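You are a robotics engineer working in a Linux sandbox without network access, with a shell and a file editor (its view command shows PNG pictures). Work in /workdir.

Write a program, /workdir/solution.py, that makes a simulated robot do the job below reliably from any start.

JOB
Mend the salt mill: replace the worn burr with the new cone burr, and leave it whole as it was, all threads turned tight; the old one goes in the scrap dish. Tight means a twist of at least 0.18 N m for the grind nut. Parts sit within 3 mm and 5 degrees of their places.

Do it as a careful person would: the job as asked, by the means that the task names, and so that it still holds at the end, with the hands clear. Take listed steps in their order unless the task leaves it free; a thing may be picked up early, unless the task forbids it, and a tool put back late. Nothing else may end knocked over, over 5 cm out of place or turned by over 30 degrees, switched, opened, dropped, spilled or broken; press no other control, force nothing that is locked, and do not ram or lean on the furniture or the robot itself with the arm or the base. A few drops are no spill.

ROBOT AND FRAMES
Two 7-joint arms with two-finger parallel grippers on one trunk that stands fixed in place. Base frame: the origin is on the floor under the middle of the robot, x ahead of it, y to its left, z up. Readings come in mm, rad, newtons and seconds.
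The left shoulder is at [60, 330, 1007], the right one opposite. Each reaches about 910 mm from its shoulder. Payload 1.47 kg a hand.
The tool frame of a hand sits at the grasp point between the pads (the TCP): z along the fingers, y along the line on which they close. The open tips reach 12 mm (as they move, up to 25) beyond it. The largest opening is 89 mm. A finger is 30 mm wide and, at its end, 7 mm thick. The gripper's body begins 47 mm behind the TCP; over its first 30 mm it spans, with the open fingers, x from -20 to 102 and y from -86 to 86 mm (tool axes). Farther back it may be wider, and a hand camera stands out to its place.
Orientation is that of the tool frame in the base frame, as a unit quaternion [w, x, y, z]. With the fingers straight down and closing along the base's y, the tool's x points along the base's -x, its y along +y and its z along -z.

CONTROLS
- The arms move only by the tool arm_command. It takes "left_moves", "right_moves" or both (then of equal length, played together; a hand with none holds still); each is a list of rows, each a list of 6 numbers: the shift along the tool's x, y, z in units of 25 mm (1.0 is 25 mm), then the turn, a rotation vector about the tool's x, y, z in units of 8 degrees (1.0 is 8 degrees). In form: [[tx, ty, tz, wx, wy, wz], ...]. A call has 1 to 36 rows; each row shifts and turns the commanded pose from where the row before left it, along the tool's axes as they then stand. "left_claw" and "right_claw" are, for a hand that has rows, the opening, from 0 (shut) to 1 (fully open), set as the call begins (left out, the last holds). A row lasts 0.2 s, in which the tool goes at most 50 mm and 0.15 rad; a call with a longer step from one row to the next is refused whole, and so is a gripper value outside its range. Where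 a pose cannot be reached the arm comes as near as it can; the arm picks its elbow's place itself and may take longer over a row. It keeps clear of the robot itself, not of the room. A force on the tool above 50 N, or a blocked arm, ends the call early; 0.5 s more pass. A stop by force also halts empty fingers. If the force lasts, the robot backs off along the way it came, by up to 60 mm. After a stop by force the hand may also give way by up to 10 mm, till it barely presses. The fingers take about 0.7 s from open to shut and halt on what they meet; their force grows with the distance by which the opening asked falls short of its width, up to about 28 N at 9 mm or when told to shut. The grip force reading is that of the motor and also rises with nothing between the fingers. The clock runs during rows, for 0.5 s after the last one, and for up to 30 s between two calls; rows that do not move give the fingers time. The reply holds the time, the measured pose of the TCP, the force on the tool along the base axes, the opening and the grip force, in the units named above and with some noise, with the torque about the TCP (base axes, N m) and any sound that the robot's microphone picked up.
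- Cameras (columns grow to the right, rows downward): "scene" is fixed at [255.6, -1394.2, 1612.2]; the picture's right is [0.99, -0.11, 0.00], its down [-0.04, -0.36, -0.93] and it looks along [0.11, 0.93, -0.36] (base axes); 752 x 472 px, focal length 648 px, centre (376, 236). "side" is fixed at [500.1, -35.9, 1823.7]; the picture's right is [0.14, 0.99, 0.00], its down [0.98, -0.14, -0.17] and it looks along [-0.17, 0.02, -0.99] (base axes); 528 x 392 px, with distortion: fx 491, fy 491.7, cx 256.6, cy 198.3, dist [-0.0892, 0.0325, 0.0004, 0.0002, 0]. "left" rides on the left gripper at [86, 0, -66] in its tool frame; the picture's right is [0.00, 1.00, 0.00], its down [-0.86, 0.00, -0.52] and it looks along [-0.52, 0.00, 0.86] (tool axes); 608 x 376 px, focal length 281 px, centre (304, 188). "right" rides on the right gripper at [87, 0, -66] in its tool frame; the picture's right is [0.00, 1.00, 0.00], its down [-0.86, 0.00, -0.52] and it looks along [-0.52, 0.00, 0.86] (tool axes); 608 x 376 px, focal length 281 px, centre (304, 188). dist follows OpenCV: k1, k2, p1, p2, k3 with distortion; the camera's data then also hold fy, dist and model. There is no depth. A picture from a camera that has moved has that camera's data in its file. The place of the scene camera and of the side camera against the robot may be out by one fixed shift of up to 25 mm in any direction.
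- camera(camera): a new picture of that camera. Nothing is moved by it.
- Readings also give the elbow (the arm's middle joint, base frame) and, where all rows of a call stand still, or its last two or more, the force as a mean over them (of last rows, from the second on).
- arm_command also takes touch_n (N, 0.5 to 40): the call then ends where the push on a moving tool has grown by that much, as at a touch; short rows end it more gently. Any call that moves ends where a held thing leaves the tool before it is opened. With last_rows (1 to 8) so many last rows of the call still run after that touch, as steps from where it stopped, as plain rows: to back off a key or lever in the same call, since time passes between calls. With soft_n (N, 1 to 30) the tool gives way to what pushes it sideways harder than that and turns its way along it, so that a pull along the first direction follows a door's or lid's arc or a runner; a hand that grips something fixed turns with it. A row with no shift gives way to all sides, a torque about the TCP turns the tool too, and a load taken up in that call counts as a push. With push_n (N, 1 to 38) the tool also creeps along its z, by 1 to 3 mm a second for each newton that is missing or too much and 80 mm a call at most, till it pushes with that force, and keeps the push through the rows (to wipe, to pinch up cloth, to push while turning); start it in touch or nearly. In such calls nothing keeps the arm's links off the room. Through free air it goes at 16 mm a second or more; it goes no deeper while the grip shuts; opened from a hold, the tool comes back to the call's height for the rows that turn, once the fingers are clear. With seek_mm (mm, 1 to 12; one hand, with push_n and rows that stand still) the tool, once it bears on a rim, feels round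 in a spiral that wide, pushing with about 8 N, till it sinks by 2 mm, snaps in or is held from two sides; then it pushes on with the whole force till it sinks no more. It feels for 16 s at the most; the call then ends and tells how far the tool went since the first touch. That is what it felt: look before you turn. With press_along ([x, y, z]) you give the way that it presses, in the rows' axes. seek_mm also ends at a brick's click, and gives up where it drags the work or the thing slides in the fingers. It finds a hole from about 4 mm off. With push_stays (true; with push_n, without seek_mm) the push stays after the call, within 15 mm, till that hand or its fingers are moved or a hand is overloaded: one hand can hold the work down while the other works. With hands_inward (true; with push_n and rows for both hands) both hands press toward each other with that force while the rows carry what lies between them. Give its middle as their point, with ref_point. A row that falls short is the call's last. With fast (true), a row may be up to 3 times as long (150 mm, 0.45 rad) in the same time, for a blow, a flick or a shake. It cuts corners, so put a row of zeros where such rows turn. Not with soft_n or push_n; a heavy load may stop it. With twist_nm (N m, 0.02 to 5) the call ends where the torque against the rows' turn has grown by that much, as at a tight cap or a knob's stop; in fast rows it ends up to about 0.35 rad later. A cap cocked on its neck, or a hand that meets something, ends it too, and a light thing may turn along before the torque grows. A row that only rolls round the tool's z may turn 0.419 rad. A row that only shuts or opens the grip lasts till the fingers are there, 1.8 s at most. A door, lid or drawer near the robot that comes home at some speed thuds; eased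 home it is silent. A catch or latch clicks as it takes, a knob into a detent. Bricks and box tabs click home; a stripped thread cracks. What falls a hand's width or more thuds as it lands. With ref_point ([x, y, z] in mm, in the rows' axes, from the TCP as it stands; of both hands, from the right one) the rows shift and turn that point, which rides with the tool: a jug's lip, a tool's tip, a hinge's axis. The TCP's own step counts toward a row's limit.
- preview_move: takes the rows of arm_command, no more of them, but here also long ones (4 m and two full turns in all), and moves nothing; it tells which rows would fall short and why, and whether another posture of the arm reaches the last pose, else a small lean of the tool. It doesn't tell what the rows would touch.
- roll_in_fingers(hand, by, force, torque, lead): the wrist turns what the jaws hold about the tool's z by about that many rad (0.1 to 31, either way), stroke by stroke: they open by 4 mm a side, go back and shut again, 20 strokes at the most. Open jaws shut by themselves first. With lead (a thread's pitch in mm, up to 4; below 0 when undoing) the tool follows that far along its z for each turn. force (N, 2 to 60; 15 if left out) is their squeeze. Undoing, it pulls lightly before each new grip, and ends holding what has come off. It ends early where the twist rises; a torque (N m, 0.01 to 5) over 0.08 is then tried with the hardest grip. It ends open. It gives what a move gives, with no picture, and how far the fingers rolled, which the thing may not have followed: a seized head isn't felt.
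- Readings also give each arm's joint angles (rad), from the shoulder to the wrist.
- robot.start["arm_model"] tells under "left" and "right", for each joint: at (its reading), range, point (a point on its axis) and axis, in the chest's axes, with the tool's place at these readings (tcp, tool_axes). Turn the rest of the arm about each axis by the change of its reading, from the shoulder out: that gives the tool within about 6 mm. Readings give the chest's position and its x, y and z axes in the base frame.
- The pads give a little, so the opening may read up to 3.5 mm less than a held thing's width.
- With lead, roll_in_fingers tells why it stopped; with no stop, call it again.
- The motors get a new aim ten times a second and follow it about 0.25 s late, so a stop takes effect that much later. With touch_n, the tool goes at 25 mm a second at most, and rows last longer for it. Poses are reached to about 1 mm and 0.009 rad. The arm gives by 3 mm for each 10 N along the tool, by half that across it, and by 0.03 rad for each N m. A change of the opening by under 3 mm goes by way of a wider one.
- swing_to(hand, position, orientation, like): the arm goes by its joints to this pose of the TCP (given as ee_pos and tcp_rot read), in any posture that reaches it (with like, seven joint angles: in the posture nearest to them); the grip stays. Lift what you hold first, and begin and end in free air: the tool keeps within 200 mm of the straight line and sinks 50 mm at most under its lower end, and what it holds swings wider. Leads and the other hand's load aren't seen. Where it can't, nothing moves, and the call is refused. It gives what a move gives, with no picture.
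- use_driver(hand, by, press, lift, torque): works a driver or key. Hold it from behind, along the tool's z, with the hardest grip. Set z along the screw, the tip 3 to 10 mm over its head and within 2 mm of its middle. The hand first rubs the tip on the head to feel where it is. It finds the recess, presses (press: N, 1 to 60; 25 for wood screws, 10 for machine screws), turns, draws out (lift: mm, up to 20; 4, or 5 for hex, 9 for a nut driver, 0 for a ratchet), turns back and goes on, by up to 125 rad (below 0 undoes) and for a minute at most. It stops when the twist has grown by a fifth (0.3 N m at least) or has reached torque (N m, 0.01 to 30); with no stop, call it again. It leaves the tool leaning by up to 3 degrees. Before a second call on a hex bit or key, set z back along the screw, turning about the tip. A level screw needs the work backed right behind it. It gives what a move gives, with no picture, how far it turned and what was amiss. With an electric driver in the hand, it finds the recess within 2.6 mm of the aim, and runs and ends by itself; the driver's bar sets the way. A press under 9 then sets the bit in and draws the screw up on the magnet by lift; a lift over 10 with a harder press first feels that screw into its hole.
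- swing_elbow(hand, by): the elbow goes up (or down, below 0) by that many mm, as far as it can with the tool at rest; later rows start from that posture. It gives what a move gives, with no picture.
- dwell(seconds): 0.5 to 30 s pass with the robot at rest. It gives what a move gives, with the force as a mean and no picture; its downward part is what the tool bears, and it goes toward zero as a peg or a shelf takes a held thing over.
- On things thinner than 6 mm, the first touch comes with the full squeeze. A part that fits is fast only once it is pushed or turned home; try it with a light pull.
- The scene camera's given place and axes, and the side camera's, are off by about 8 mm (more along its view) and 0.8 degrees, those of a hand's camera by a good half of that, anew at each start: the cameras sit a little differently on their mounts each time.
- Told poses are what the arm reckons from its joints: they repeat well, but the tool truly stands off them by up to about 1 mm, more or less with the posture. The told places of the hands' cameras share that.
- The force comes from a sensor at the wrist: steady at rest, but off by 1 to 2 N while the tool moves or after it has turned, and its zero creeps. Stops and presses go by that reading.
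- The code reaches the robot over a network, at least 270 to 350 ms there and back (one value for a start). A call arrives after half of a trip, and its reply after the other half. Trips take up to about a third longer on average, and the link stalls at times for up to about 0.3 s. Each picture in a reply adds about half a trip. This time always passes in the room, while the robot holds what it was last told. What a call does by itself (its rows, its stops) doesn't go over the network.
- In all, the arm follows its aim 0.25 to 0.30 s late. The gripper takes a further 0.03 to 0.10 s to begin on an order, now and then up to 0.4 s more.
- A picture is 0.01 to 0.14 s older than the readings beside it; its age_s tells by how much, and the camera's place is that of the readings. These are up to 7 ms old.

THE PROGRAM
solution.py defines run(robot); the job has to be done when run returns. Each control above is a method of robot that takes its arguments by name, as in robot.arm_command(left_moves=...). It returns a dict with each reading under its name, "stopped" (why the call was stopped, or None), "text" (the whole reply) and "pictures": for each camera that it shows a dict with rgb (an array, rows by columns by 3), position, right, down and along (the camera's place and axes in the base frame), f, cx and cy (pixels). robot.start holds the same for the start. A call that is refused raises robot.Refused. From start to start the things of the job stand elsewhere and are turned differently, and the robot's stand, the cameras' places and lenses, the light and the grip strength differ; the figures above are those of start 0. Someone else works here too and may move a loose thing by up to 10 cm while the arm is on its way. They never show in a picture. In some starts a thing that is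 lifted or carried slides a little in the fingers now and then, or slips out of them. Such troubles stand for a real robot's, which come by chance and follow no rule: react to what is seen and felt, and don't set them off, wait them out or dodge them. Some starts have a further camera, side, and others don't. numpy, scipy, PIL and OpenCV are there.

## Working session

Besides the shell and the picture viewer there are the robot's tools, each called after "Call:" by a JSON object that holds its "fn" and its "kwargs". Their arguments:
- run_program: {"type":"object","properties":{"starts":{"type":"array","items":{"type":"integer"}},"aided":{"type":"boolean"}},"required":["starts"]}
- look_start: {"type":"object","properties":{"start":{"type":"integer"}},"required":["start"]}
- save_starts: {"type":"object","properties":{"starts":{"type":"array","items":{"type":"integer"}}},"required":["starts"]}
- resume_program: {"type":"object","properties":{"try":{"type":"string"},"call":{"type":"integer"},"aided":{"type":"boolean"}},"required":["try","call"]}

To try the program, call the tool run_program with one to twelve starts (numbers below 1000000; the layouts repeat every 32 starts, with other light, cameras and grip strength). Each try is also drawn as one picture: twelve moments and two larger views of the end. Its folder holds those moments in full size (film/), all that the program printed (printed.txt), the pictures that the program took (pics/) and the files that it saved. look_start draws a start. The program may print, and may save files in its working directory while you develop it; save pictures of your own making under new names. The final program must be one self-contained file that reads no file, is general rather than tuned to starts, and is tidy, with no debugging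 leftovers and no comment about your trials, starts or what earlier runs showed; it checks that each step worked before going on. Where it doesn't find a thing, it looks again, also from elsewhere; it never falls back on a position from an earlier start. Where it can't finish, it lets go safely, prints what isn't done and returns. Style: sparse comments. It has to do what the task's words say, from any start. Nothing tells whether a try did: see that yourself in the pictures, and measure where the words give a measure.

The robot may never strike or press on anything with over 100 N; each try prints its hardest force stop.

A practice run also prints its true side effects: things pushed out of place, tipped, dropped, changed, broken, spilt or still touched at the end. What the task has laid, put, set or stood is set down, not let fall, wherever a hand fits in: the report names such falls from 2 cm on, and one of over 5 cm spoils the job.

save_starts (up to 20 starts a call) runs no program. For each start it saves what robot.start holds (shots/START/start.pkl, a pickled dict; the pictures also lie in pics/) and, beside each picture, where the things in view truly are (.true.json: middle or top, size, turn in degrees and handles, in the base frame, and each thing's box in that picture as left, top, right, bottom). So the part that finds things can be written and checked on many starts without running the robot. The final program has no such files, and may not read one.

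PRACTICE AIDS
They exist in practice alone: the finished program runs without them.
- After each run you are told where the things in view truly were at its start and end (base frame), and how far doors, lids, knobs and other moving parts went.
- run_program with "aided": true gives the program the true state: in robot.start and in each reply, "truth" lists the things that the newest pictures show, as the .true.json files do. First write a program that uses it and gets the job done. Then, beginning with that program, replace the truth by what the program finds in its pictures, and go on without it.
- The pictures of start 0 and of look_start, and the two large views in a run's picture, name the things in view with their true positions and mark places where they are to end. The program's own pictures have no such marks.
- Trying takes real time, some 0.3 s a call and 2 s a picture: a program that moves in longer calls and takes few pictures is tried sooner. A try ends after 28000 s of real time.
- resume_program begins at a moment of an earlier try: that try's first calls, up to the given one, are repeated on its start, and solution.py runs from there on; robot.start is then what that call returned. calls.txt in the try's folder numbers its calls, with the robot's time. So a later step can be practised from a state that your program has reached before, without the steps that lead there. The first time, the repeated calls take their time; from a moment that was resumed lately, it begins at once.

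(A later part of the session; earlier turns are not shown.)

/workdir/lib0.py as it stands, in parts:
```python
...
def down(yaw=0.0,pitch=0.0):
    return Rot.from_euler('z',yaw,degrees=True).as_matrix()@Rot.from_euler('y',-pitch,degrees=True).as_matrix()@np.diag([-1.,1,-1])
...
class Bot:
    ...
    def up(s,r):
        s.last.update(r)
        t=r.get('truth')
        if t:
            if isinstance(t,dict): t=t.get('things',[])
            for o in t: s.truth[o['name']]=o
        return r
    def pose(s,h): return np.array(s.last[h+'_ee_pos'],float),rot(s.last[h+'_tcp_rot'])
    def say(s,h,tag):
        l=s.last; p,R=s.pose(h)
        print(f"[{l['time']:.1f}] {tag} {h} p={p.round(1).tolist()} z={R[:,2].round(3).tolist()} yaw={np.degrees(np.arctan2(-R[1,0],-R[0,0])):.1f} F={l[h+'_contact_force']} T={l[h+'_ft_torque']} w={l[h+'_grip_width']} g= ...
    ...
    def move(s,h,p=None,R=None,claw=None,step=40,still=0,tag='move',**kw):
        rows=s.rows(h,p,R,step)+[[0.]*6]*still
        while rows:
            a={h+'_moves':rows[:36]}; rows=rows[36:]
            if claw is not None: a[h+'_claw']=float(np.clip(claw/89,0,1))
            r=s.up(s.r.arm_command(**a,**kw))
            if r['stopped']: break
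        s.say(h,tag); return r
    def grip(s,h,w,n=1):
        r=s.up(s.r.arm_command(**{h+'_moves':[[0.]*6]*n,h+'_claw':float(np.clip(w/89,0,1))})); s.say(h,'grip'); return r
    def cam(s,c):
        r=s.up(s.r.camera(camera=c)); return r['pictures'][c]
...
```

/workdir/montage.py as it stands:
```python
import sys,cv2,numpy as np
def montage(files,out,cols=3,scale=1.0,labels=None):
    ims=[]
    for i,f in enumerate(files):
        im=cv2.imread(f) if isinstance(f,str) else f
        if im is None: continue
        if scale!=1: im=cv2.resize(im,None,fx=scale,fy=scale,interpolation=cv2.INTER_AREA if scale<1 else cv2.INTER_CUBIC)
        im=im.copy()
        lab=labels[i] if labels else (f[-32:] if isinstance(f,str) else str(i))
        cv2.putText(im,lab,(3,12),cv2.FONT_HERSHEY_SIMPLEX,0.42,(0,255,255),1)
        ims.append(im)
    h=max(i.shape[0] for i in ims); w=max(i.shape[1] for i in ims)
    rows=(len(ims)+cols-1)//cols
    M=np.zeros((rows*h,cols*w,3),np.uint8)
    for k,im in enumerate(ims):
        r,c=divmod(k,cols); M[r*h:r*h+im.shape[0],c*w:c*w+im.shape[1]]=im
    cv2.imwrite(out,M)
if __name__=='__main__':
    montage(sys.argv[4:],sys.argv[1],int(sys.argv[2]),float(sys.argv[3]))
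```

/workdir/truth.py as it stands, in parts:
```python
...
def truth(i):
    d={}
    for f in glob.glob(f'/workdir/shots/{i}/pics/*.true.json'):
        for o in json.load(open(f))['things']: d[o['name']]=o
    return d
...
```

View /workdir/v/m1.png

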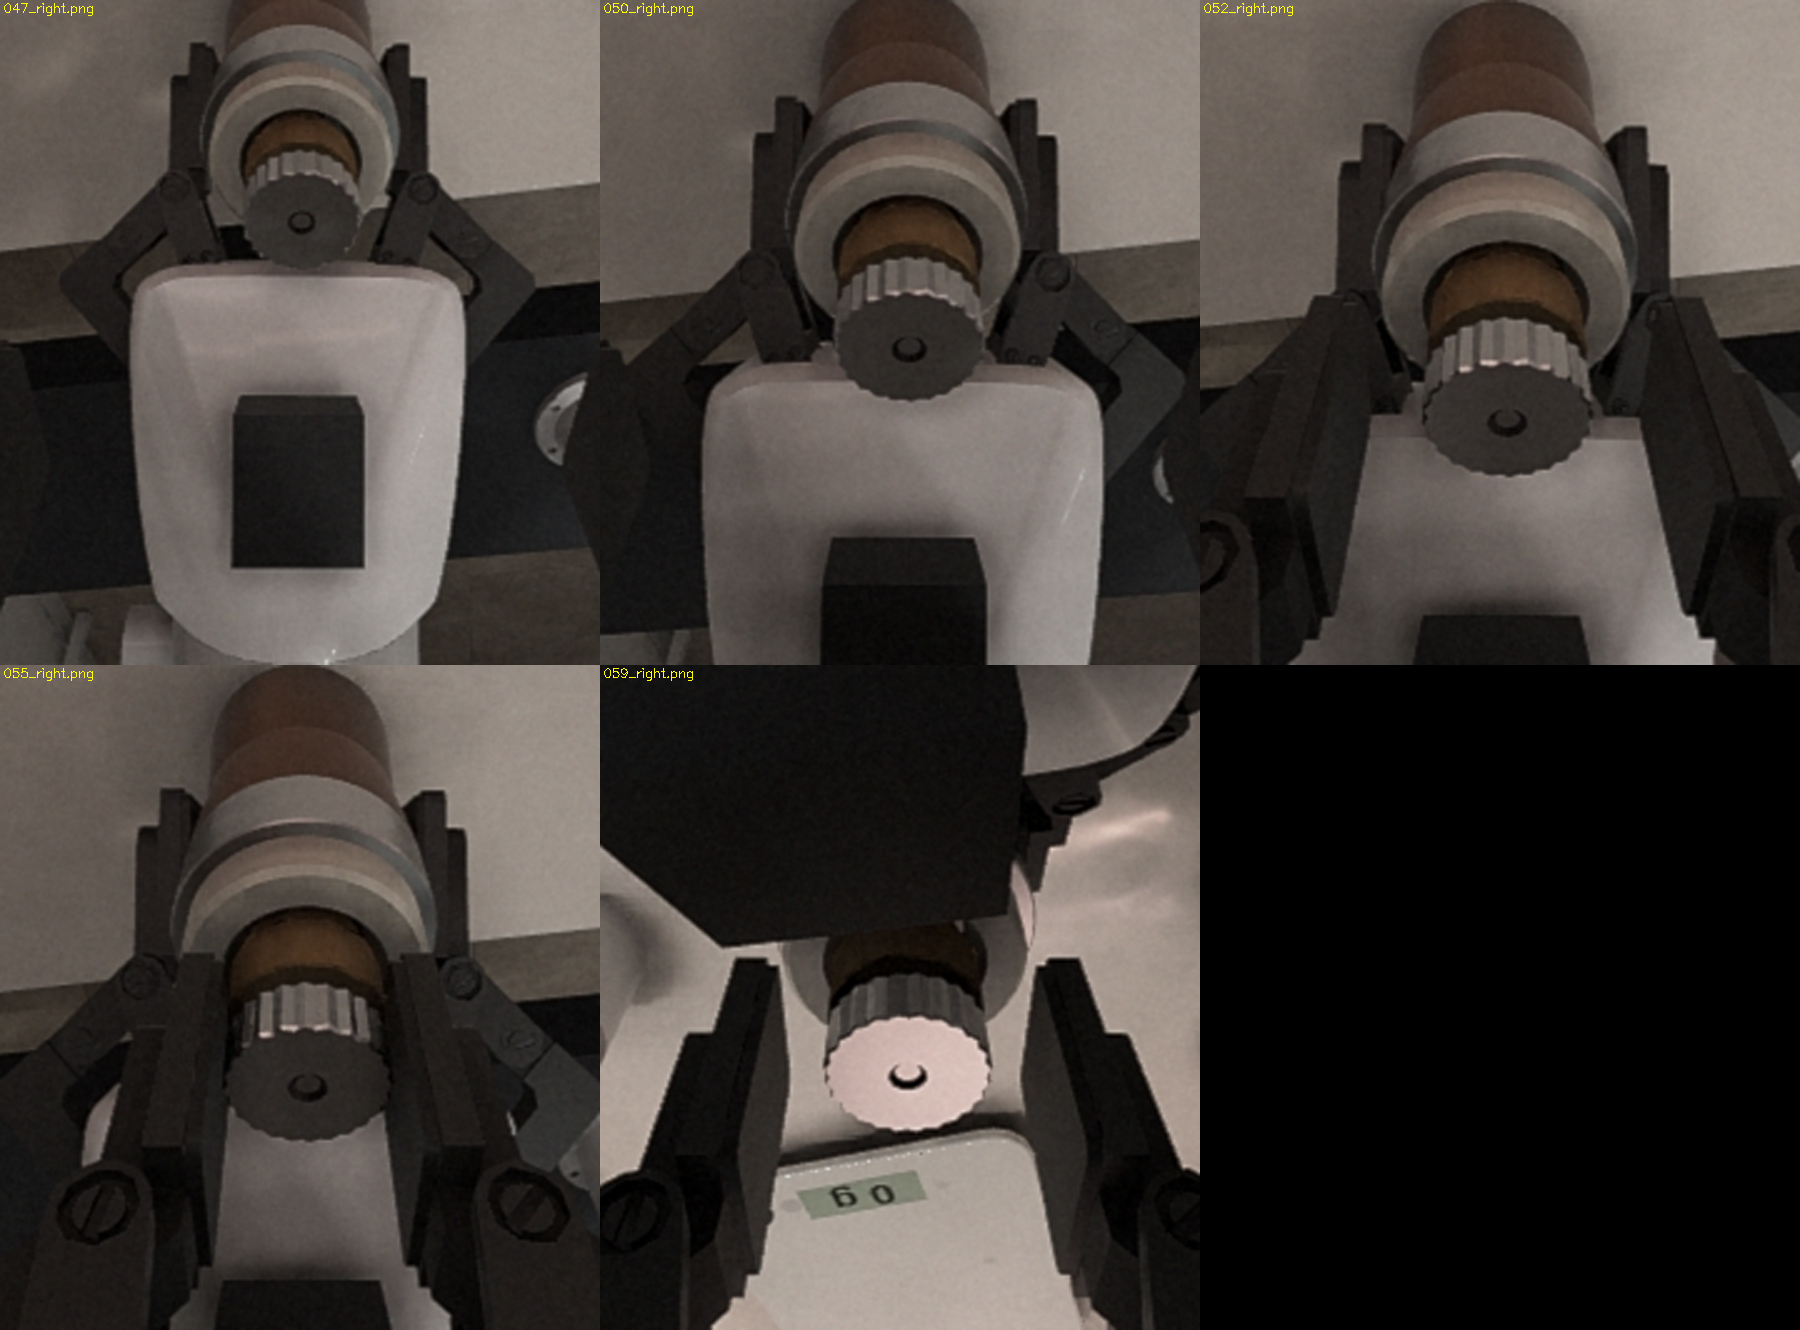

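```bash
cd /workdir && cat >> lib0.py <<'E'
    def roll(s,h,deg,dz=0.0,claw=None,rate=20,tag='roll',still=0,**kw):
        n=int(np.ceil(abs(deg)/rate)); rows=[[0,0,dz/n/25,0,0,deg/n/8]]*n+[[0.]*6]*still
        a={h+'_moves':rows}
        if claw is not None: a[h+'_claw']=claw/89
        r=s.up(s.r.arm_command(**a,**kw))
        if tag: s.say(h,tag)
        return r
    def short(s,*names):
        print('     ',[(n,o['centre'],o.get('yaw'),o.get('tilt')) for n,o in s.truth.items() if any(k in n for k in names)],flush=True)
E
cat > e4.py <<'E'
def run(robot):
    b=Bot(robot); b.cam('right')
    m=np.array([492.4,-111.0]); z=1046.5
    for k in range(14):
        b.move('right',np.r_[m,z],down(-188-70),claw=42,tag='back')
        b.grip('right',0)
        r=b.roll('right',-140,0,still=3)
        if k<2: print(r['text'].split('chest')[0][-420:])
        b.short('nut','worn','salt')
        p,R=b.pose('right')
        b.grip('right',42)
E
cat lib0.py e4.py > solution.py
```

```text
(no output)
```

Call:
{"fn": "resume_program", "kwargs": {"try": "005_start3", "call": 42, "aided": true}}

```text
start 3: the program ran to its end; ended at 198 s after 57 calls; force stops 0; side effects: sm body is still touched; picture: runs/006_start3/film.png
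truly, at the start (base frame, mm): salt mill middle [493.0, -111.0, 962.0], turned -133.0 degrees; cone burr middle [600.0, 5.0, 903.0], turned 177.0 degrees; mill cap middle [493.0, -111.0, 1020.0], turned -133.0 degrees; scrap top [560.0, 130.0, 894.0], turned -90.0 degrees; scrap dish middle [560.0, 130.0, 900.0], turned -90.0 degrees; teaspoon middle [670.0, 50.0, 897.0], turned -90.0 degrees
truly, at the end (base frame, mm): salt mill middle [493.0, -111.0, 962.0], turned -133.0 degrees; cone burr middle [600.0, 5.0, 903.0], turned 177.0 degrees; grind nut middle [493.0, -111.0, 1033.0], turned 27.0 degrees; mill cap middle [540.0, -260.0, 915.0], turned -132.0 degrees; worn burr middle [493.0, -111.0, 1008.0], turned -133.0 degrees; scrap top [560.0, 130.0, 894.0], turned -90.0 degrees; teaspoon middle [670.0, 50.0, 897.0], turned -90.0 degrees; scrap dish middle [560.0, 130.0, 900.0], turned -90.0 degrees; kitchen scale tare button middle [704.0, -245.0, 909.0], slid to -0.0 (shut 0.0, open 2.0); kettle switch middle [763.0, 12.0, 928.0], turned to 0.0 degrees (shut 0.0, open 14.0); kitchen scale middle [790.0, -190.0, 899.0], turned -90.0 degrees; cereal bowl middle [740.0, -380.0, 921.0], turned -90.0 degrees; kettle middle [860.0, 36.0, 1004.0], turned -90.0 degrees; kettle lid middle [861.0, 64.0, 1105.0], turned to -0.0 degrees (shut 0.0, open 82.0); kettle base middle [860.0, 68.0, 901.0], turned -90.0 degrees
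truly, parts that move: kitchen scale tare button slides from 0 (shut) to 2 (open) mm: -0 at the start, -0 to -0 on the way, -0 at the end; kettle switch turns from 0 (shut) to 14 (open) degrees: 0 at the start, 0 to 0 on the way, 0 at the end; kettle lid turns from 0 (shut) to 82 (open) degrees: -0 at the start, -0 to -0 on the way, -0 at the end
top=None
      [('salt mill', [493.0, -111.0, 962.0], -133.0, 0), ('grind nut', [493.0, -111.0, 1032.0], -33.0, 0), ('worn burr', [493.0, -111.0, 1008.0], -133.0, 0)]
[166.7] grip right p=[492.4, -110.4, 1046.9] z=[-0.002, -0.001, -1.0] yaw=-118.2 F=[0.3, -0.3, -0.4] T=[0.04, 0.03, 0.01] w=41.6 g=0.0 stop=None
[171.2] back right p=[492.6, -110.9, 1047.0] z=[0.0, -0.0, -1.0] yaw=101.9 F=[0.4, -0.3, -0.2] T=[0.04, 0.04, 0.02] w=41.6 g=0.1 stop=None
[173.1] grip right p=[492.4, -110.9, 1047.0] z=[0.0, -0.0, -1.0] yaw=102.0 F=[-0.4, -0.5, -0.3] T=[0.04, 0.03, 0.01] w=26.9 g=27.6 stop=None
[176.0] roll right p=[492.4, -110.7, 1047.3] z=[-0.002, -0.001, -1.0] yaw=-117.7 F=[-0.8, 0.2, 2.3] T=[-0.02, 0.03, -0.02] w=26.9 g=28.0 stop=None
      [('salt mill', [493.0, -111.0, 962.0], -133.0, 0), ('grind nut', [493.0, -111.0, 1033.0], 107.0, 0), ('worn burr', [493.0, -111.0, 1008.0], -133.0, 0)]
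[177.2] grip right p=[492.4, -110.7, 1046.1] z=[-0.002, -0.001, -1.0] yaw=-117.7 F=[0.0, -0.2, 0.0] T=[0.02, -0.01, 0.02] w=42.0 g=0.0 stop=None
[181.7] back right p=[492.5, -110.6, 1046.2] z=[0.001, 0.002, -1.0] yaw=101.8 F=[0.1, -0.6, -0.1] T=[0.09, 0.01, 0.0] w=42.0 g=0.1 stop=None
[183.2] grip right p=[492.4, -110.6, 1046.3] z=[0.0, -0.0, -1.0] yaw=102.0 F=[-0.5, -1.0, -0.1] T=[0.09, 0.02, -0.01] w=27.6 g=27.6 stop=None
[186.1] roll right p=[492.3, -110.7, 1046.7] z=[-0.001, 0.002, -1.0] yaw=-118.2 F=[-0.2, -0.1, 0.1] T=[0.03, 0.0, 0.02] w=27.6 g=27.5 stop=None
      [('salt mill', [493.0, -111.0, 962.0], -133.0, 0), ('grind nut', [493.0, -111.0, 1033.0], -113.0, 0), ('worn burr', [493.0, -111.0, 1008.0], -133.0, 0)]
[187.5] grip right p=[492.3, -110.7, 1046.7] z=[-0.001, 0.002, -1.0] yaw=-118.2 F=[0.1, -0.4, -0.1] T=[0.05, 0.0, 0.0] w=41.6 g=0.1 stop=None
[191.9] back right p=[492.4, -110.7, 1046.3] z=[0.002, -0.001, -1.0] yaw=102.1 F=[0.2, -0.4, -0.1] T=[0.05, 0.03, 0.02] w=41.6 g=0.1 stop=None
[193.7] grip right p=[492.3, -110.8, 1046.3] z=[0.002, -0.001, -1.0] yaw=102.0 F=[-0.7, -0.6, 0.0] T=[0.03, 0.04, 0.01] w=27.6 g=27.9 stop=None
[196.6] roll right p=[492.4, -110.3, 1046.7] z=[-0.003, 0.001, -1.0] yaw=-118.2 F=[-1.7, 0.3, 0.1] T=[0.19, 0.13, 0.02] w=27.6 g=28.1 stop=None
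      [('salt mill', [493.0, -111.0, 962.0], -133.0, 0), ('grind nut', [493.0, -111.0, 1033.0], 27.0, 0), ('worn burr', [493.0, -111.0, 1008.0], -133.0, 0)]
[197.8] grip right p=[492.4, -110.3, 1046.8] z=[0.005, -0.004, -1.0] yaw=-118.2 F=[0.0, -0.3, -0.3] T=[0.03, 0.0, 0.0] w=41.6 g=0.0 stop=None
```

```bash
cd /workdir && d=$(ls -d runs/* | tail -1); grep -v -E 'back right|w=4' $d/printed.txt | cut -c1-190
```

```text
[61.0] grip right p=[492.5, -111.4, 1046.6] z=[-0.001, -0.007, -1.0] yaw=101.8 F=[-0.5, -0.4, -0.1] T=[0.05, 0.02, 0.01] w=27.6 g=28.5 stop=None
[63.8] roll right p=[492.2, -110.0, 1047.1] z=[0.001, -0.006, -1.0] yaw=-118.0 F=[1.5, 2.1, 1.8] T=[0.16, 0.04, 0.03] w=27.6 g=27.9 stop=None
1]
right_ee_pos: [492.2, -110.0, 1047.1]
right_tcp_rot: [0.003, 0.857, 0.515, -0.001]
right_contact_force: [1.5, 2.1, 1.8]
right_mean force: [1.56, 2.12, 1.51]
right_ft_torque: [0.16, 0.04, 0.03]
right_grip_width: 27.6
right_gripper_force: 27.9
right_joint angles: [0.672, 0.019, -0.201, 1.789, -0.003, 1.335, -0.609]
right_elbow: [111.0, -303.1, 1299.0]
right joints allow a turn about the tool's z of: [3.665, -2.443]

      [('salt mill', [492.0, -111.0, 962.0], -133.0, 0), ('grind nut', [492.0, -111.0, 1028.0], 8.0, 0), ('worn burr', [492.0, -111.0, 1008.0], -133.0, 0)]
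[71.5] grip right p=[492.3, -111.3, 1046.5] z=[0.0, -0.0, -1.0] yaw=101.9 F=[0.4, -0.4, -0.3] T=[0.03, 0.0, 0.0] w=27.6 g=28.2 stop=None
[74.4] roll right p=[492.3, -110.2, 1046.8] z=[-0.002, -0.001, -1.0] yaw=-118.3 F=[-0.9, -0.1, 2.7] T=[0.07, 0.1, 0.03] w=27.6 g=28.0 stop=None
2.0]
right_ee_pos: [492.3, -110.2, 1046.8]
right_tcp_rot: [0.0, 0.859, 0.513, -0.001]
right_contact_force: [-0.9, -0.1, 2.7]
right_mean force: [-0.39, 0.2, 2.09]
right_ft_torque: [0.07, 0.1, 0.03]
right_grip_width: 27.6
right_gripper_force: 28.0
right_joint angles: [0.586, 0.021, -0.117, 1.787, 0.003, 1.335, -0.609]
right_elbow: [111.9, -303.0, 1298.8]
right joints allow a turn about the tool's z of: [3.665, -2.443]

      [('salt mill', [492.0, -111.0, 962.0], -133.0, 0), ('grind nut', [492.0, -111.0, 1029.0], 148.0, 0), ('worn burr', [492.0, -111.0, 1008.0], -133.0, 0)]
[81.3] grip right p=[492.2, -110.3, 1046.5] z=[0.0, -0.0, -1.0] yaw=102.0 F=[-0.4, -1.0, -0.1] T=[0.04, 0.12, 0.0] w=26.9 g=27.9 stop=None
[84.2] roll right p=[492.3, -110.7, 1046.8] z=[-0.002, 0.003, -1.0] yaw=-117.9 F=[-2.7, 0.2, 2.3] T=[0.11, 0.13, 0.01] w=26.9 g=28.0 stop=None
      [('salt mill', [493.0, -111.0, 962.0], -133.0, 0), ('grind nut', [493.0, -111.0, 1029.0], -72.0, 0), ('worn burr', [493.0, -111.0, 1008.0], -133.0, 0)]
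[91.6] grip right p=[492.3, -111.3, 1046.1] z=[0.003, -0.003, -1.0] yaw=101.9 F=[-0.8, -0.7, 0.0] T=[0.05, 0.05, 0.0] w=27.6 g=27.9 stop=None
[94.5] roll right p=[492.6, -110.4, 1046.5] z=[0.001, -0.002, -1.0] yaw=-118.2 F=[-0.4, 1.7, -0.4] T=[0.08, 0.03, 0.03] w=27.6 g=27.5 stop=None
      [('salt mill', [493.0, -111.0, 962.0], -133.0, 0), ('grind nut', [493.0, -111.0, 1030.0], 68.0, 0), ('worn burr', [493.0, -111.0, 1008.0], -133.0, 0)]
[101.7] grip right p=[492.1, -111.0, 1046.2] z=[-0.0, 0.003, -1.0] yaw=102.2 F=[-0.4, -0.8, -0.3] T=[0.1, 0.0, 0.03] w=27.6 g=27.8 stop=None
[104.6] roll right p=[492.1, -110.5, 1046.7] z=[-0.002, -0.001, -1.0] yaw=-117.7 F=[0.6, -0.2, -0.1] T=[0.05, -0.09, 0.03] w=27.6 g=27.6 stop=None
      [('salt mill', [492.0, -111.0, 962.0], -133.0, 0), ('grind nut', [492.0, -111.0, 1030.0], -152.0, 0), ('worn burr', [492.0, -111.0, 1008.0], -133.0, 0)]
[111.8] grip right p=[492.4, -111.0, 1046.2] z=[0.0, -0.0, -1.0] yaw=102.0 F=[-1.0, -0.9, -0.3] T=[0.06, -0.01, 0.03] w=26.9 g=27.5 stop=None
[114.7] roll right p=[492.6, -110.7, 1046.6] z=[-0.003, 0.001, -1.0] yaw=-118.2 F=[-2.4, 0.3, 0.3] T=[0.09, 0.14, 0.01] w=26.9 g=27.9 stop=None
      [('salt mill', [493.0, -111.0, 962.0], -133.0, 0), ('grind nut', [493.0, -111.0, 1030.0], -13.0, 0), ('worn burr', [493.0, -111.0, 1008.0], -133.0, 0)]
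[122.3] grip right p=[492.7, -110.7, 1046.8] z=[0.004, -0.001, -1.0] yaw=102.1 F=[-1.4, -1.0, 0.2] T=[0.06, 0.09, -0.01] w=27.6 g=27.7 stop=None
[125.2] roll right p=[492.4, -110.5, 1047.1] z=[-0.001, 0.006, -1.0] yaw=-118.2 F=[0.3, -0.6, 2.5] T=[0.04, 0.06, 0.02] w=27.6 g=27.8 stop=None
      [('salt mill', [493.0, -111.0, 962.0], -133.0, 0), ('grind nut', [493.0, -111.0, 1031.0], 127.0, 0), ('worn burr', [493.0, -111.0, 1008.0], -133.0, 0)]
[132.3] grip right p=[492.6, -111.1, 1046.5] z=[-0.003, -0.0, -1.0] yaw=102.3 F=[-0.5, -0.8, -0.1] T=[0.05, 0.06, 0.0] w=27.6 g=27.4 stop=None
[135.2] roll right p=[492.3, -110.6, 1047.0] z=[0.0, 0.0, -1.0] yaw=-118.0 F=[0.8, 1.7, -0.1] T=[0.11, 0.0, 0.03] w=27.6 g=28.1 stop=None
      [('salt mill', [493.0, -111.0, 962.0], -133.0, 0), ('grind nut', [492.0, -111.0, 1031.0], -93.0, 0), ('worn burr', [492.0, -111.0, 1008.0], -133.0, 0)]
[142.8] grip right p=[492.6, -111.0, 1046.8] z=[-0.001, -0.002, -1.0] yaw=102.1 F=[-1.0, -1.0, 0.0] T=[0.09, 0.03, 0.0] w=26.9 g=27.6 stop=None
[145.7] roll right p=[492.6, -110.4, 1047.1] z=[0.0, 0.0, -1.0] yaw=-117.9 F=[-0.2, 0.2, 2.6] T=[0.0, 0.08, 0.0] w=26.9 g=27.8 stop=None
      [('salt mill', [493.0, -111.0, 962.0], -133.0, 0), ('grind nut', [493.0, -111.0, 1031.0], 47.0, 0), ('worn burr', [493.0, -111.0, 1008.0], -133.0, 0)]
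[152.7] grip right p=[492.4, -110.8, 1046.7] z=[0.0, -0.003, -1.0] yaw=102.3 F=[-0.3, -0.7, 0.0] T=[0.07, 0.03, -0.01] w=27.6 g=27.4 stop=None
[155.5] roll right p=[492.4, -110.6, 1047.1] z=[0.0, 0.0, -1.0] yaw=-117.7 F=[-0.1, -0.4, 2.2] T=[0.03, 0.03, 0.02] w=27.6 g=27.6 stop=None
      [('salt mill', [493.0, -111.0, 962.0], -133.0, 0), ('grind nut', [493.0, -111.0, 1032.0], -173.0, 0), ('worn burr', [493.0, -111.0, 1008.0], -133.0, 0)]
[162.6] grip right p=[492.4, -111.1, 1046.6] z=[0.0, -0.003, -1.0] yaw=101.9 F=[0.0, -0.8, -0.1] T=[0.06, 0.06, 0.01] w=27.6 g=28.4 stop=None
[165.4] roll right p=[492.4, -110.4, 1047.0] z=[-0.002, -0.001, -1.0] yaw=-118.2 F=[0.4, -0.2, -0.1] T=[0.04, 0.06, 0.03] w=27.6 g=27.7 stop=None
      [('salt mill', [493.0, -111.0, 962.0], -133.0, 0), ('grind nut', [493.0, -111.0, 1032.0], -33.0, 0), ('worn burr', [493.0, -111.0, 1008.0], -133.0, 0)]
[173.1] grip right p=[492.4, -110.9, 1047.0] z=[0.0, -0.0, -1.0] yaw=102.0 F=[-0.4, -0.5, -0.3] T=[0.04, 0.03, 0.01] w=26.9 g=27.6 stop=None
[176.0] roll right p=[492.4, -110.7, 1047.3] z=[-0.002, -0.001, -1.0] yaw=-117.7 F=[-0.8, 0.2, 2.3] T=[-0.02, 0.03, -0.02] w=26.9 g=28.0 stop=None
      [('salt mill', [493.0, -111.0, 962.0], -133.0, 0), ('grind nut', [493.0, -111.0, 1033.0], 107.0, 0), ('worn burr', [493.0, -111.0, 1008.0], -133.0, 0)]
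[183.2] grip right p=[492.4, -110.6, 1046.3] z=[0.0, -0.0, -1.0] yaw=102.0 F=[-0.5, -1.0, -0.1] T=[0.09, 0.02, -0.01] w=27.6 g=27.6 stop=None
[186.1] roll right p=[492.3, -110.7, 1046.7] z=[-0.001, 0.002, -1.0] yaw=-118.2 F=[-0.2, -0.1, 0.1] T=[0.03, 0.0, 0.02] w=27.6 g=27.5 stop=None
      [('salt mill', [493.0, -111.0, 962.0], -133.0, 0), ('grind nut', [493.0, -111.0, 1033.0], -113.0, 0), ('worn burr', [493.0, -111.0, 1008.0], -133.0, 0)]
[193.7] grip right p=[492.3, -110.8, 1046.3] z=[0.002, -0.001, -1.0] yaw=102.0 F=[-0.7, -0.6, 0.0] T=[0.03, 0.04, 0.01] w=27.6 g=27.9 stop=None
[196.6] roll right p=[492.4, -110.3, 1046.7] z=[-0.003, 0.001, -1.0] yaw=-118.2 F=[-1.7, 0.3, 0.1] T=[0.19, 0.13, 0.02] w=27.6 g=28.1 stop=None
      [('salt mill', [493.0, -111.0, 962.0], -133.0, 0), ('grind nut', [493.0, -111.0, 1033.0], 27.0, 0), ('worn burr', [493.0, -111.0, 1008.0], -133.0, 0)]
```

```bash
cd /workdir && sed -i 's/def say(s,h,tag):/def say(s,h,tag):\n        if not tag: return/; s/def grip(s,h,w,n=1):/def grip(s,h,w,n=1,tag="grip"):/; s/s.say(h,.grip.); return r/s.say(h,tag); return r/' lib0.py && cat > e4.py <<'E'
def run(robot):
    b=Bot(robot); b.cam('right')
    m=np.array([492.4,-110.8]); z=1050
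    for k in range(26):
        b.move('right',np.r_[m,z],down(-188-70),claw=42,tag='')
        b.grip('right',0,tag='')
        r=b.roll('right',-140,-0.4,still=3,tag='')
        f0=r['right_mean force'][2]; p,R=b.pose('right')
        r=b.move('right',p+[0,0,2],None,still=3,tag='')
        f=r['right_mean force'][2]; print(k,z,f0,f,b.truth['grind nut']['centre'],b.truth['grind nut']['tilt'],r['right_grip_width'])
        if f>-2: break
        b.move('right',p,None,tag='')
        b.grip('right',42,tag=''); z+=0.39
    b.cam('right')
    b.move('right',np.r_[m,z+25],None,step=5); b.cam('right'); b.short('nut','worn')
    b.move('right',np.r_[m,z+45],down(-188)); b.cam('right'); b.short('nut','worn')
E
cat lib0.py e4.py > solution.py
```

```text
(no output)
```

Call:
{"fn": "resume_program", "kwargs": {"try": "006_start3", "call": 99, "aided": true}}

```text
start 3: the program ran to its end; ended at 229 s after 16 calls; force stops 0; side effects: sm body is still touched; sm nut is still touched; picture: runs/007_start3/film.png
truly, at the start (base frame, mm): salt mill middle [493.0, -111.0, 962.0], turned -133.0 degrees; cone burr middle [600.0, 5.0, 903.0], turned 177.0 degrees; mill cap middle [493.0, -111.0, 1020.0], turned -133.0 degrees; scrap top [560.0, 130.0, 894.0], turned -90.0 degrees; scrap dish middle [560.0, 130.0, 900.0], turned -90.0 degrees; teaspoon middle [670.0, 50.0, 897.0], turned -90.0 degrees
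truly, at the end (base frame, mm): salt mill middle [493.0, -111.0, 962.0], turned -133.0 degrees; cone burr middle [600.0, 5.0, 903.0], turned 177.0 degrees; grind nut middle [493.0, -111.0, 1077.0], turned -123.0 degrees; mill cap middle [540.0, -260.0, 915.0], turned -132.0 degrees; worn burr middle [492.0, -111.0, 1008.0], turned -133.0 degrees; scrap top [560.0, 130.0, 894.0], turned -90.0 degrees; teaspoon middle [670.0, 50.0, 897.0], turned -90.0 degrees; scrap dish middle [560.0, 130.0, 900.0], turned -90.0 degrees; kitchen scale tare button middle [704.0, -245.0, 909.0], slid to -0.0 (shut 0.0, open 2.0); kettle switch middle [763.0, 12.0, 928.0], turned to 0.0 degrees (shut 0.0, open 14.0); kitchen scale middle [790.0, -190.0, 899.0], turned -90.0 degrees; cereal bowl middle [740.0, -380.0, 921.0], turned -90.0 degrees; kettle middle [860.0, 36.0, 1004.0], turned -90.0 degrees; kettle lid middle [861.0, 64.0, 1105.0], turned to -0.0 degrees (shut 0.0, open 82.0); kettle base middle [860.0, 68.0, 901.0], turned -90.0 degrees
truly, parts that move: kitchen scale tare button slides from 0 (shut) to 2 (open) mm: -0 at the start, -0 to -0 on the way, -0 at the end; kettle switch turns from 0 (shut) to 14 (open) degrees: 0 at the start, 0 to 0 on the way, 0 at the end; kettle lid turns from 0 (shut) to 82 (open) degrees: -0 at the start, -0 to -0 on the way, -0 at the end
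0 1050 -0.03 -4.3 [493.0, -111.0, 1034.0] 0 26.9
1 1050.39 -0.1 -0.58 [493.0, -111.0, 1036.0] 0 27.6
[224.8] move right p=[492.4, -111.2, 1075.2] z=[-0.001, 0.002, -1.0] yaw=-118.2 F=[0.3, -0.3, -0.7] T=[0.03, 0.02, 0.0] w=27.6 g=28.3 stop=None
      [('grind nut', [493.0, -111.0, 1057.0], -53.0, 0), ('worn burr', [492.0, -111.0, 1008.0], -133.0, 0)]
[228.1] move right p=[492.5, -111.1, 1095.5] z=[0.004, 0.002, -1.0] yaw=172.2 F=[-0.2, 0.2, -0.4] T=[-0.04, -0.04, 0.0] w=27.6 g=28.0 stop=None
      [('grind nut', [493.0, -111.0, 1077.0], -123.0, 0), ('worn burr', [492.0, -111.0, 1008.0], -133.0, 0)]
```

```bash
cd /workdir && cat runs/007_start3/calls.txt | tail -4; python3 -c "
import cv2,glob
from montage import montage
fs=sorted(glob.glob('runs/007_start3/pics/*right.png'))[-3:]
montage([cv2.imread(f)[110:340,214:394] for f in fs],'v/m1.png',3,2.5,[f[-13:] for f in fs])"
```

```text
112 224.8 s arm_command
113 225.2 s camera
114 228.1 s arm_command
115 228.5 s camera
```

View /workdir/v/m1.png

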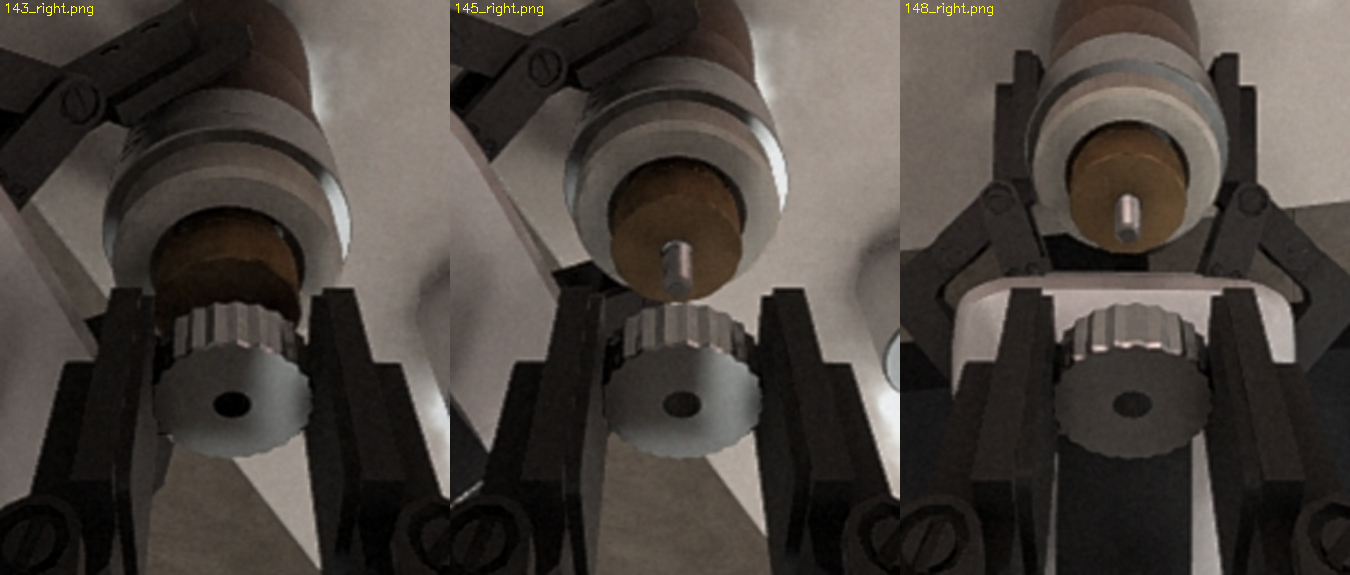

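```bash
cd /workdir && cat > e5.py <<'E'
def run(robot):
    b=Bot(robot); b.cam('right')
    m=np.array([492.4,-111.0]); D=down(-188)
    P=np.array([590,-170.])
    b.move('right',np.r_[P,1095],D,tag='')
    b.move('right',np.r_[P,925],D,tag='')
    r=b.move('right',np.r_[P,905],D,step=2,touch_n=2,tag='touch'); print(r['stopped'])
    b.grip('right',50); b.cam('right'); b.short('nut')
    b.move('right',np.r_[P,950],D,tag=''); b.cam('right'); 
    b.move('right',np.r_[P,1075],D,tag='')
    b.move('right',np.r_[m,1075],D,tag=''); b.cam('right')
    b.move('right',np.r_[m,1033],D,claw=45,step=15); b.cam('right')
    b.grip('right',0); b.cam('right')
    b.move('right',np.r_[m,1038],D,step=2,still=3); b.short('worn')
    b.move('right',np.r_[m,1085],D,step=5,still=3); b.short('worn'); b.cam('right'); b.cam('scene')
    Q=np.array([560,130.])
    b.move('right',np.r_[Q,1085],D,tag='to dish')
    b.move('right',np.r_[Q,945],D,tag='')
    r=b.move('right',np.r_[Q,920],D,step=2,touch_n=2,tag='touch')
    b.grip('right',45); b.cam('right'); b.short('worn')
    b.move('right',np.r_[Q,1000],D,tag=''); b.cam('right')
    N=np.array([600,5.])
    b.move('right',np.r_[N,1000],D,tag=''); b.cam('right')
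    b.move('right',np.r_[N,928],D,claw=50); b.cam('right')
    b.grip('right',0); b.cam('right'); b.short('cone')
    b.move('right',np.r_[N,1090],D,tag=''); b.cam('right')
    b.move('right',np.r_[m,1090],D,tag=''); b.cam('right')
    b.move('right',np.r_[m,1076],D); b.cam('right'); b.short('cone')
E
cat lib0.py e5.py > solution.py
```

```text
(no output)
```

Call:
{"fn": "resume_program", "kwargs": {"try": "007_start3", "call": 115, "aided": true}}

```text
start 3: the program ran to its end; ended at 284 s after 39 calls; force stops 0; side effects: sm body is still touched; sm burr is still touched; picture: runs/008_start3/film.png
truly, at the start (base frame, mm): salt mill middle [493.0, -111.0, 962.0], turned -133.0 degrees; cone burr middle [600.0, 5.0, 903.0], turned 177.0 degrees; mill cap middle [493.0, -111.0, 1020.0], turned -133.0 degrees; scrap top [560.0, 130.0, 894.0], turned -90.0 degrees; scrap dish middle [560.0, 130.0, 900.0], turned -90.0 degrees; teaspoon middle [670.0, 50.0, 897.0], turned -90.0 degrees
truly, at the end (base frame, mm): salt mill middle [492.0, -111.0, 962.0], turned -133.0 degrees; cone burr middle [493.0, -111.0, 1053.0], turned 177.0 degrees; grind nut middle [590.0, -169.0, 897.0], turned -123.0 degrees; mill cap middle [540.0, -260.0, 915.0], turned -132.0 degrees; worn burr middle [559.0, 129.0, 907.0], turned -133.0 degrees; scrap top [560.0, 130.0, 894.0], turned -90.0 degrees; teaspoon middle [670.0, 50.0, 897.0], turned -90.0 degrees; scrap dish middle [560.0, 130.0, 900.0], turned -90.0 degrees; kitchen scale tare button middle [704.0, -245.0, 909.0], slid to -0.0 (shut 0.0, open 2.0); kettle switch middle [763.0, 12.0, 928.0], turned to 0.0 degrees (shut 0.0, open 14.0); kitchen scale middle [790.0, -190.0,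 899.0], turned -90.0 degrees; cereal bowl middle [740.0, -380.0, 921.0], turned -90.0 degrees; kettle middle [860.0, 36.0, 1004.0], turned -90.0 degrees; kettle lid middle [861.0, 64.0, 1105.0], turned to -0.0 degrees (shut 0.0, open 82.0); kettle base middle [860.0, 68.0, 901.0], turned -90.0 degrees
truly, parts that move: kitchen scale tare button slides from 0 (shut) to 2 (open) mm: -0 at the start, -0 to -0 on the way, -0 at the end; kettle switch turns from 0 (shut) to 14 (open) degrees: 0 at the start, 0 to 0 on the way, 0 at the end; kettle lid turns from 0 (shut) to 82 (open) degrees: -0 at the start, -0 to -0 on the way, -0 at the end
h right p=[589.5, -169.1, 915.5] z=[0.002, 0.002, -1.0] yaw=171.9 F=[0.0, 0.1, 0.5] T=[0.0, 0.01, 0.0] w=27.6 g=27.5 stop=stopped in row 7 (right hand): the force on the tool changed by as much as was asked; the commanded pose now lies on the row's line, as far along as the tool got
stopped in row 7 (right hand): the force on the tool changed by as much as was asked; the commanded pose now lies on the row's line, as far along as the tool got
[236.8] grip right p=[589.5, -169.1, 915.4] z=[0.002, 0.004, -1.0] yaw=171.9 F=[-0.1, -0.2, 0.2] T=[0.04, 0.0, 0.0] w=49.7 g=0.0 stop=None
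      [('grind nut', [590.0, -169.0, 897.0], -123.0, 0)]
[244.4] move right p=[492.6, -111.0, 1033.3] z=[-0.002, 0.002, -1.0] yaw=172.0 F=[0.1, -0.1, 0.4] T=[0.02, 0.01, 0.0] w=44.4 g=0.1 stop=None
[246.2] grip right p=[492.6, -110.9, 1032.6] z=[-0.002, 0.002, -1.0] yaw=172.0 F=[0.1, -0.2, -0.2] T=[0.02, 0.0, -0.01] w=28.7 g=27.7 stop=None
[248.8] move right p=[492.4, -110.9, 1038.0] z=[-0.002, 0.002, -1.0] yaw=172.0 F=[-0.2, 0.0, -0.4] T=[-0.01, -0.03, 0.0] w=28.7 g=28.4 stop=None
      [('worn burr', [492.0, -111.0, 1013.0], -133.0, 0)]
[252.3] move right p=[492.1, -110.6, 1085.6] z=[0.004, -0.004, -1.0] yaw=171.9 F=[0.1, -0.1, -0.5] T=[0.04, 0.01, 0.0] w=28.7 g=27.7 stop=None
      [('worn burr', [492.0, -111.0, 1061.0], -133.0, 0)]
[255.6] to dish right p=[546.4, 83.7, 1083.6] z=[0.002, -0.002, -1.0] yaw=171.9 F=[0.3, -0.1, -0.6] T=[0.0, 0.02, 0.0] w=28.7 g=28.0 stop=None
[266.9] touch right p=[560.1, 129.4, 931.9] z=[0.002, -0.002, -1.0] yaw=172.0 F=[0.1, 0.1, 0.5] T=[-0.02, 0.01, 0.0] w=28.7 g=28.3 stop=stopped in row 3 (right hand): the force on the tool changed by as much as was asked; the commanded pose now lies on the row's line, as far along as the tool got
[268.1] grip right p=[559.6, 128.6, 931.9] z=[0.002, -0.0, -1.0] yaw=172.0 F=[-0.1, 0.0, 0.0] T=[-0.02, -0.01, 0.01] w=44.8 g=0.0 stop=None
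      [('worn burr', [559.0, 129.0, 907.0], -133.0, 0)]
[274.4] move right p=[599.9, 5.2, 927.5] z=[-0.006, 0.002, -1.0] yaw=172.0 F=[0.1, 0.4, 0.4] T=[-0.06, 0.02, -0.01] w=50.0 g=0.0 stop=None
[276.4] grip right p=[599.5, 5.4, 927.2] z=[-0.006, 0.004, -1.0] yaw=172.0 F=[-0.2, -0.1, -0.1] T=[-0.01, -0.01, 0.0] w=28.7 g=28.7 stop=None
      [('cone burr', [600.0, 5.0, 903.0], 177.0, 0)]
[283.7] move right p=[492.6, -110.4, 1077.0] z=[0.0, 0.002, -1.0] yaw=172.2 F=[0.0, 0.1, 0.0] T=[-0.03, 0.02, -0.01] w=28.7 g=28.3 stop=None
      [('cone burr', [493.0, -111.0, 1053.0], 177.0, 0)]
```

```bash
cd /workdir && d=$(ls -d runs/* | tail -1); head -12 $d/printed.txt | cut -c1-190; tail -1 $d/calls.txt; python3 -c "
import cv2,glob
from montage import montage
fs=sorted(glob.glob('$d/pics/*right.png'))[-14:]
montage([cv2.imread(f)[90:340,204:404] for f in fs],'v/m1.png',7,1.4,[f[-13:] for f in fs])"
```

```text
[235.2] touch right p=[589.5, -169.1, 915.5] z=[0.002, 0.002, -1.0] yaw=171.9 F=[0.0, 0.1, 0.5] T=[0.0, 0.01, 0.0] w=27.6 g=27.5 stop=stopped in row 7 (right hand): the force on the tool cha
stopped in row 7 (right hand): the force on the tool changed by as much as was asked; the commanded pose now lies on the row's line, as far along as the tool got
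[236.8] grip right p=[589.5, -169.1, 915.4] z=[0.002, 0.004, -1.0] yaw=171.9 F=[-0.1, -0.2, 0.2] T=[0.04, 0.0, 0.0] w=49.7 g=0.0 stop=None
      [('grind nut', [590.0, -169.0, 897.0], -123.0, 0)]
[244.4] move right p=[492.6, -111.0, 1033.3] z=[-0.002, 0.002, -1.0] yaw=172.0 F=[0.1, -0.1, 0.4] T=[0.02, 0.01, 0.0] w=44.4 g=0.1 stop=None
[246.2] grip right p=[492.6, -110.9, 1032.6] z=[-0.002, 0.002, -1.0] yaw=172.0 F=[0.1, -0.2, -0.2] T=[0.02, 0.0, -0.01] w=28.7 g=27.7 stop=None
[248.8] move right p=[492.4, -110.9, 1038.0] z=[-0.002, 0.002, -1.0] yaw=172.0 F=[-0.2, 0.0, -0.4] T=[-0.01, -0.03, 0.0] w=28.7 g=28.4 stop=None
      [('worn burr', [492.0, -111.0, 1013.0], -133.0, 0)]
[252.3] move right p=[492.1, -110.6, 1085.6] z=[0.004, -0.004, -1.0] yaw=171.9 F=[0.1, -0.1, -0.5] T=[0.04, 0.01, 0.0] w=28.7 g=27.7 stop=None
      [('worn burr', [492.0, -111.0, 1061.0], -133.0, 0)]
[255.6] to dish right p=[546.4, 83.7, 1083.6] z=[0.002, -0.002, -1.0] yaw=171.9 F=[0.3, -0.1, -0.6] T=[0.0, 0.02, 0.0] w=28.7 g=28.0 stop=None
[266.9] touch right p=[560.1, 129.4, 931.9] z=[0.002, -0.002, -1.0] yaw=172.0 F=[0.1, 0.1, 0.5] T=[-0.02, 0.01, 0.0] w=28.7 g=28.3 stop=stopped in row 3 (right hand): the force on the tool c
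154 284.1 s camera
```

View /workdir/v/m1.png

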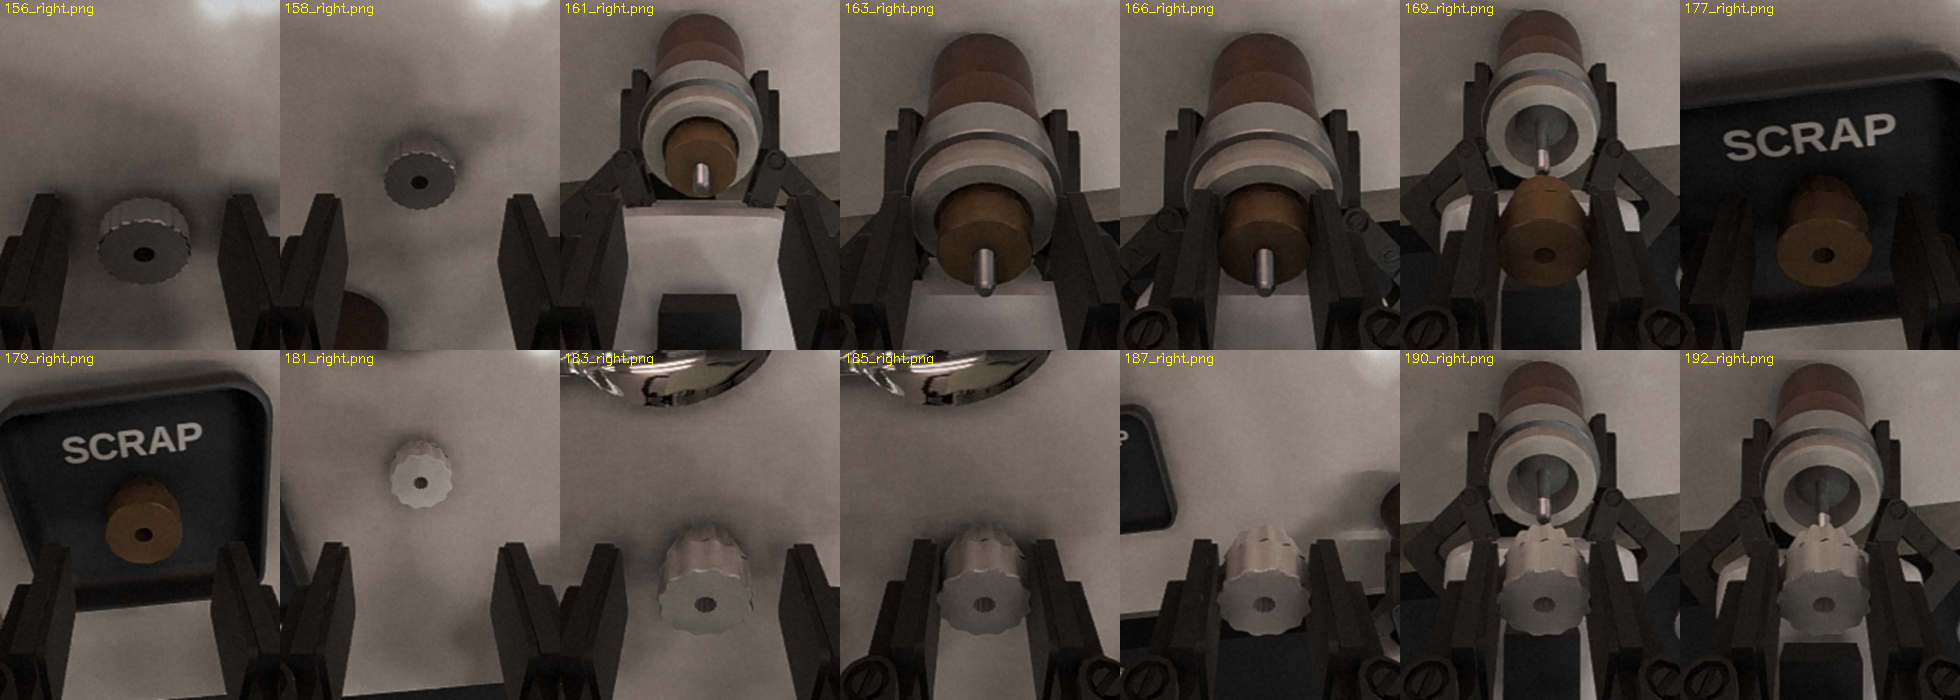

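```bash
cd /workdir && cat > e6.py <<'E'
def run(robot):
    b=Bot(robot); b.cam('right')
    m=np.array([492.4,-111.0]); D=down(-188)
    def tail(r): print('   |',' / '.join(l for l in r['text'].split('\n') if not l.startswith(('left_','right_','chest','time','right joints'))))
    for off in ([2.5,1],[-1,-1.2],[0,0]):
        b.move('right',np.r_[m+off,1076],D,tag='')
        r=b.move('right',np.r_[m+off,1030],D,step=2,touch_n=2,tag='touch'); b.short('cone')
        if b.pose('right')[0][2]>1040:
            r=b.up(robot.arm_command(right_moves=[[0.]*6]*3,push_n=8,seek_mm=5)); b.say('right','seek'); tail(r); b.short('cone','salt')
        if off!=[0,0]:
            p,R=b.pose('right'); b.move('right',np.r_[p[:2],1076],None,step=8,tag='')
    b.grip('right',45); b.cam('right'); b.short('cone')
    b.move('right',np.r_[m,1075],D,tag=''); b.cam('right')
    P=np.array([590,-169.])
    b.move('right',np.r_[P,1075],D,tag='')
    b.move('right',np.r_[P,916],D,claw=45,tag='')
    b.grip('right',0)
    b.move('right',np.r_[P,1066],D,tag='')
    b.move('right',np.r_[m,1066],D,tag=''); b.cam('right')
    r=b.move('right',np.r_[m,1040],D,step=2,touch_n=2,tag='touch'); b.short('nut'); b.cam('right')
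E
cat lib0.py e6.py > solution.py
```

```text
(no output)
```

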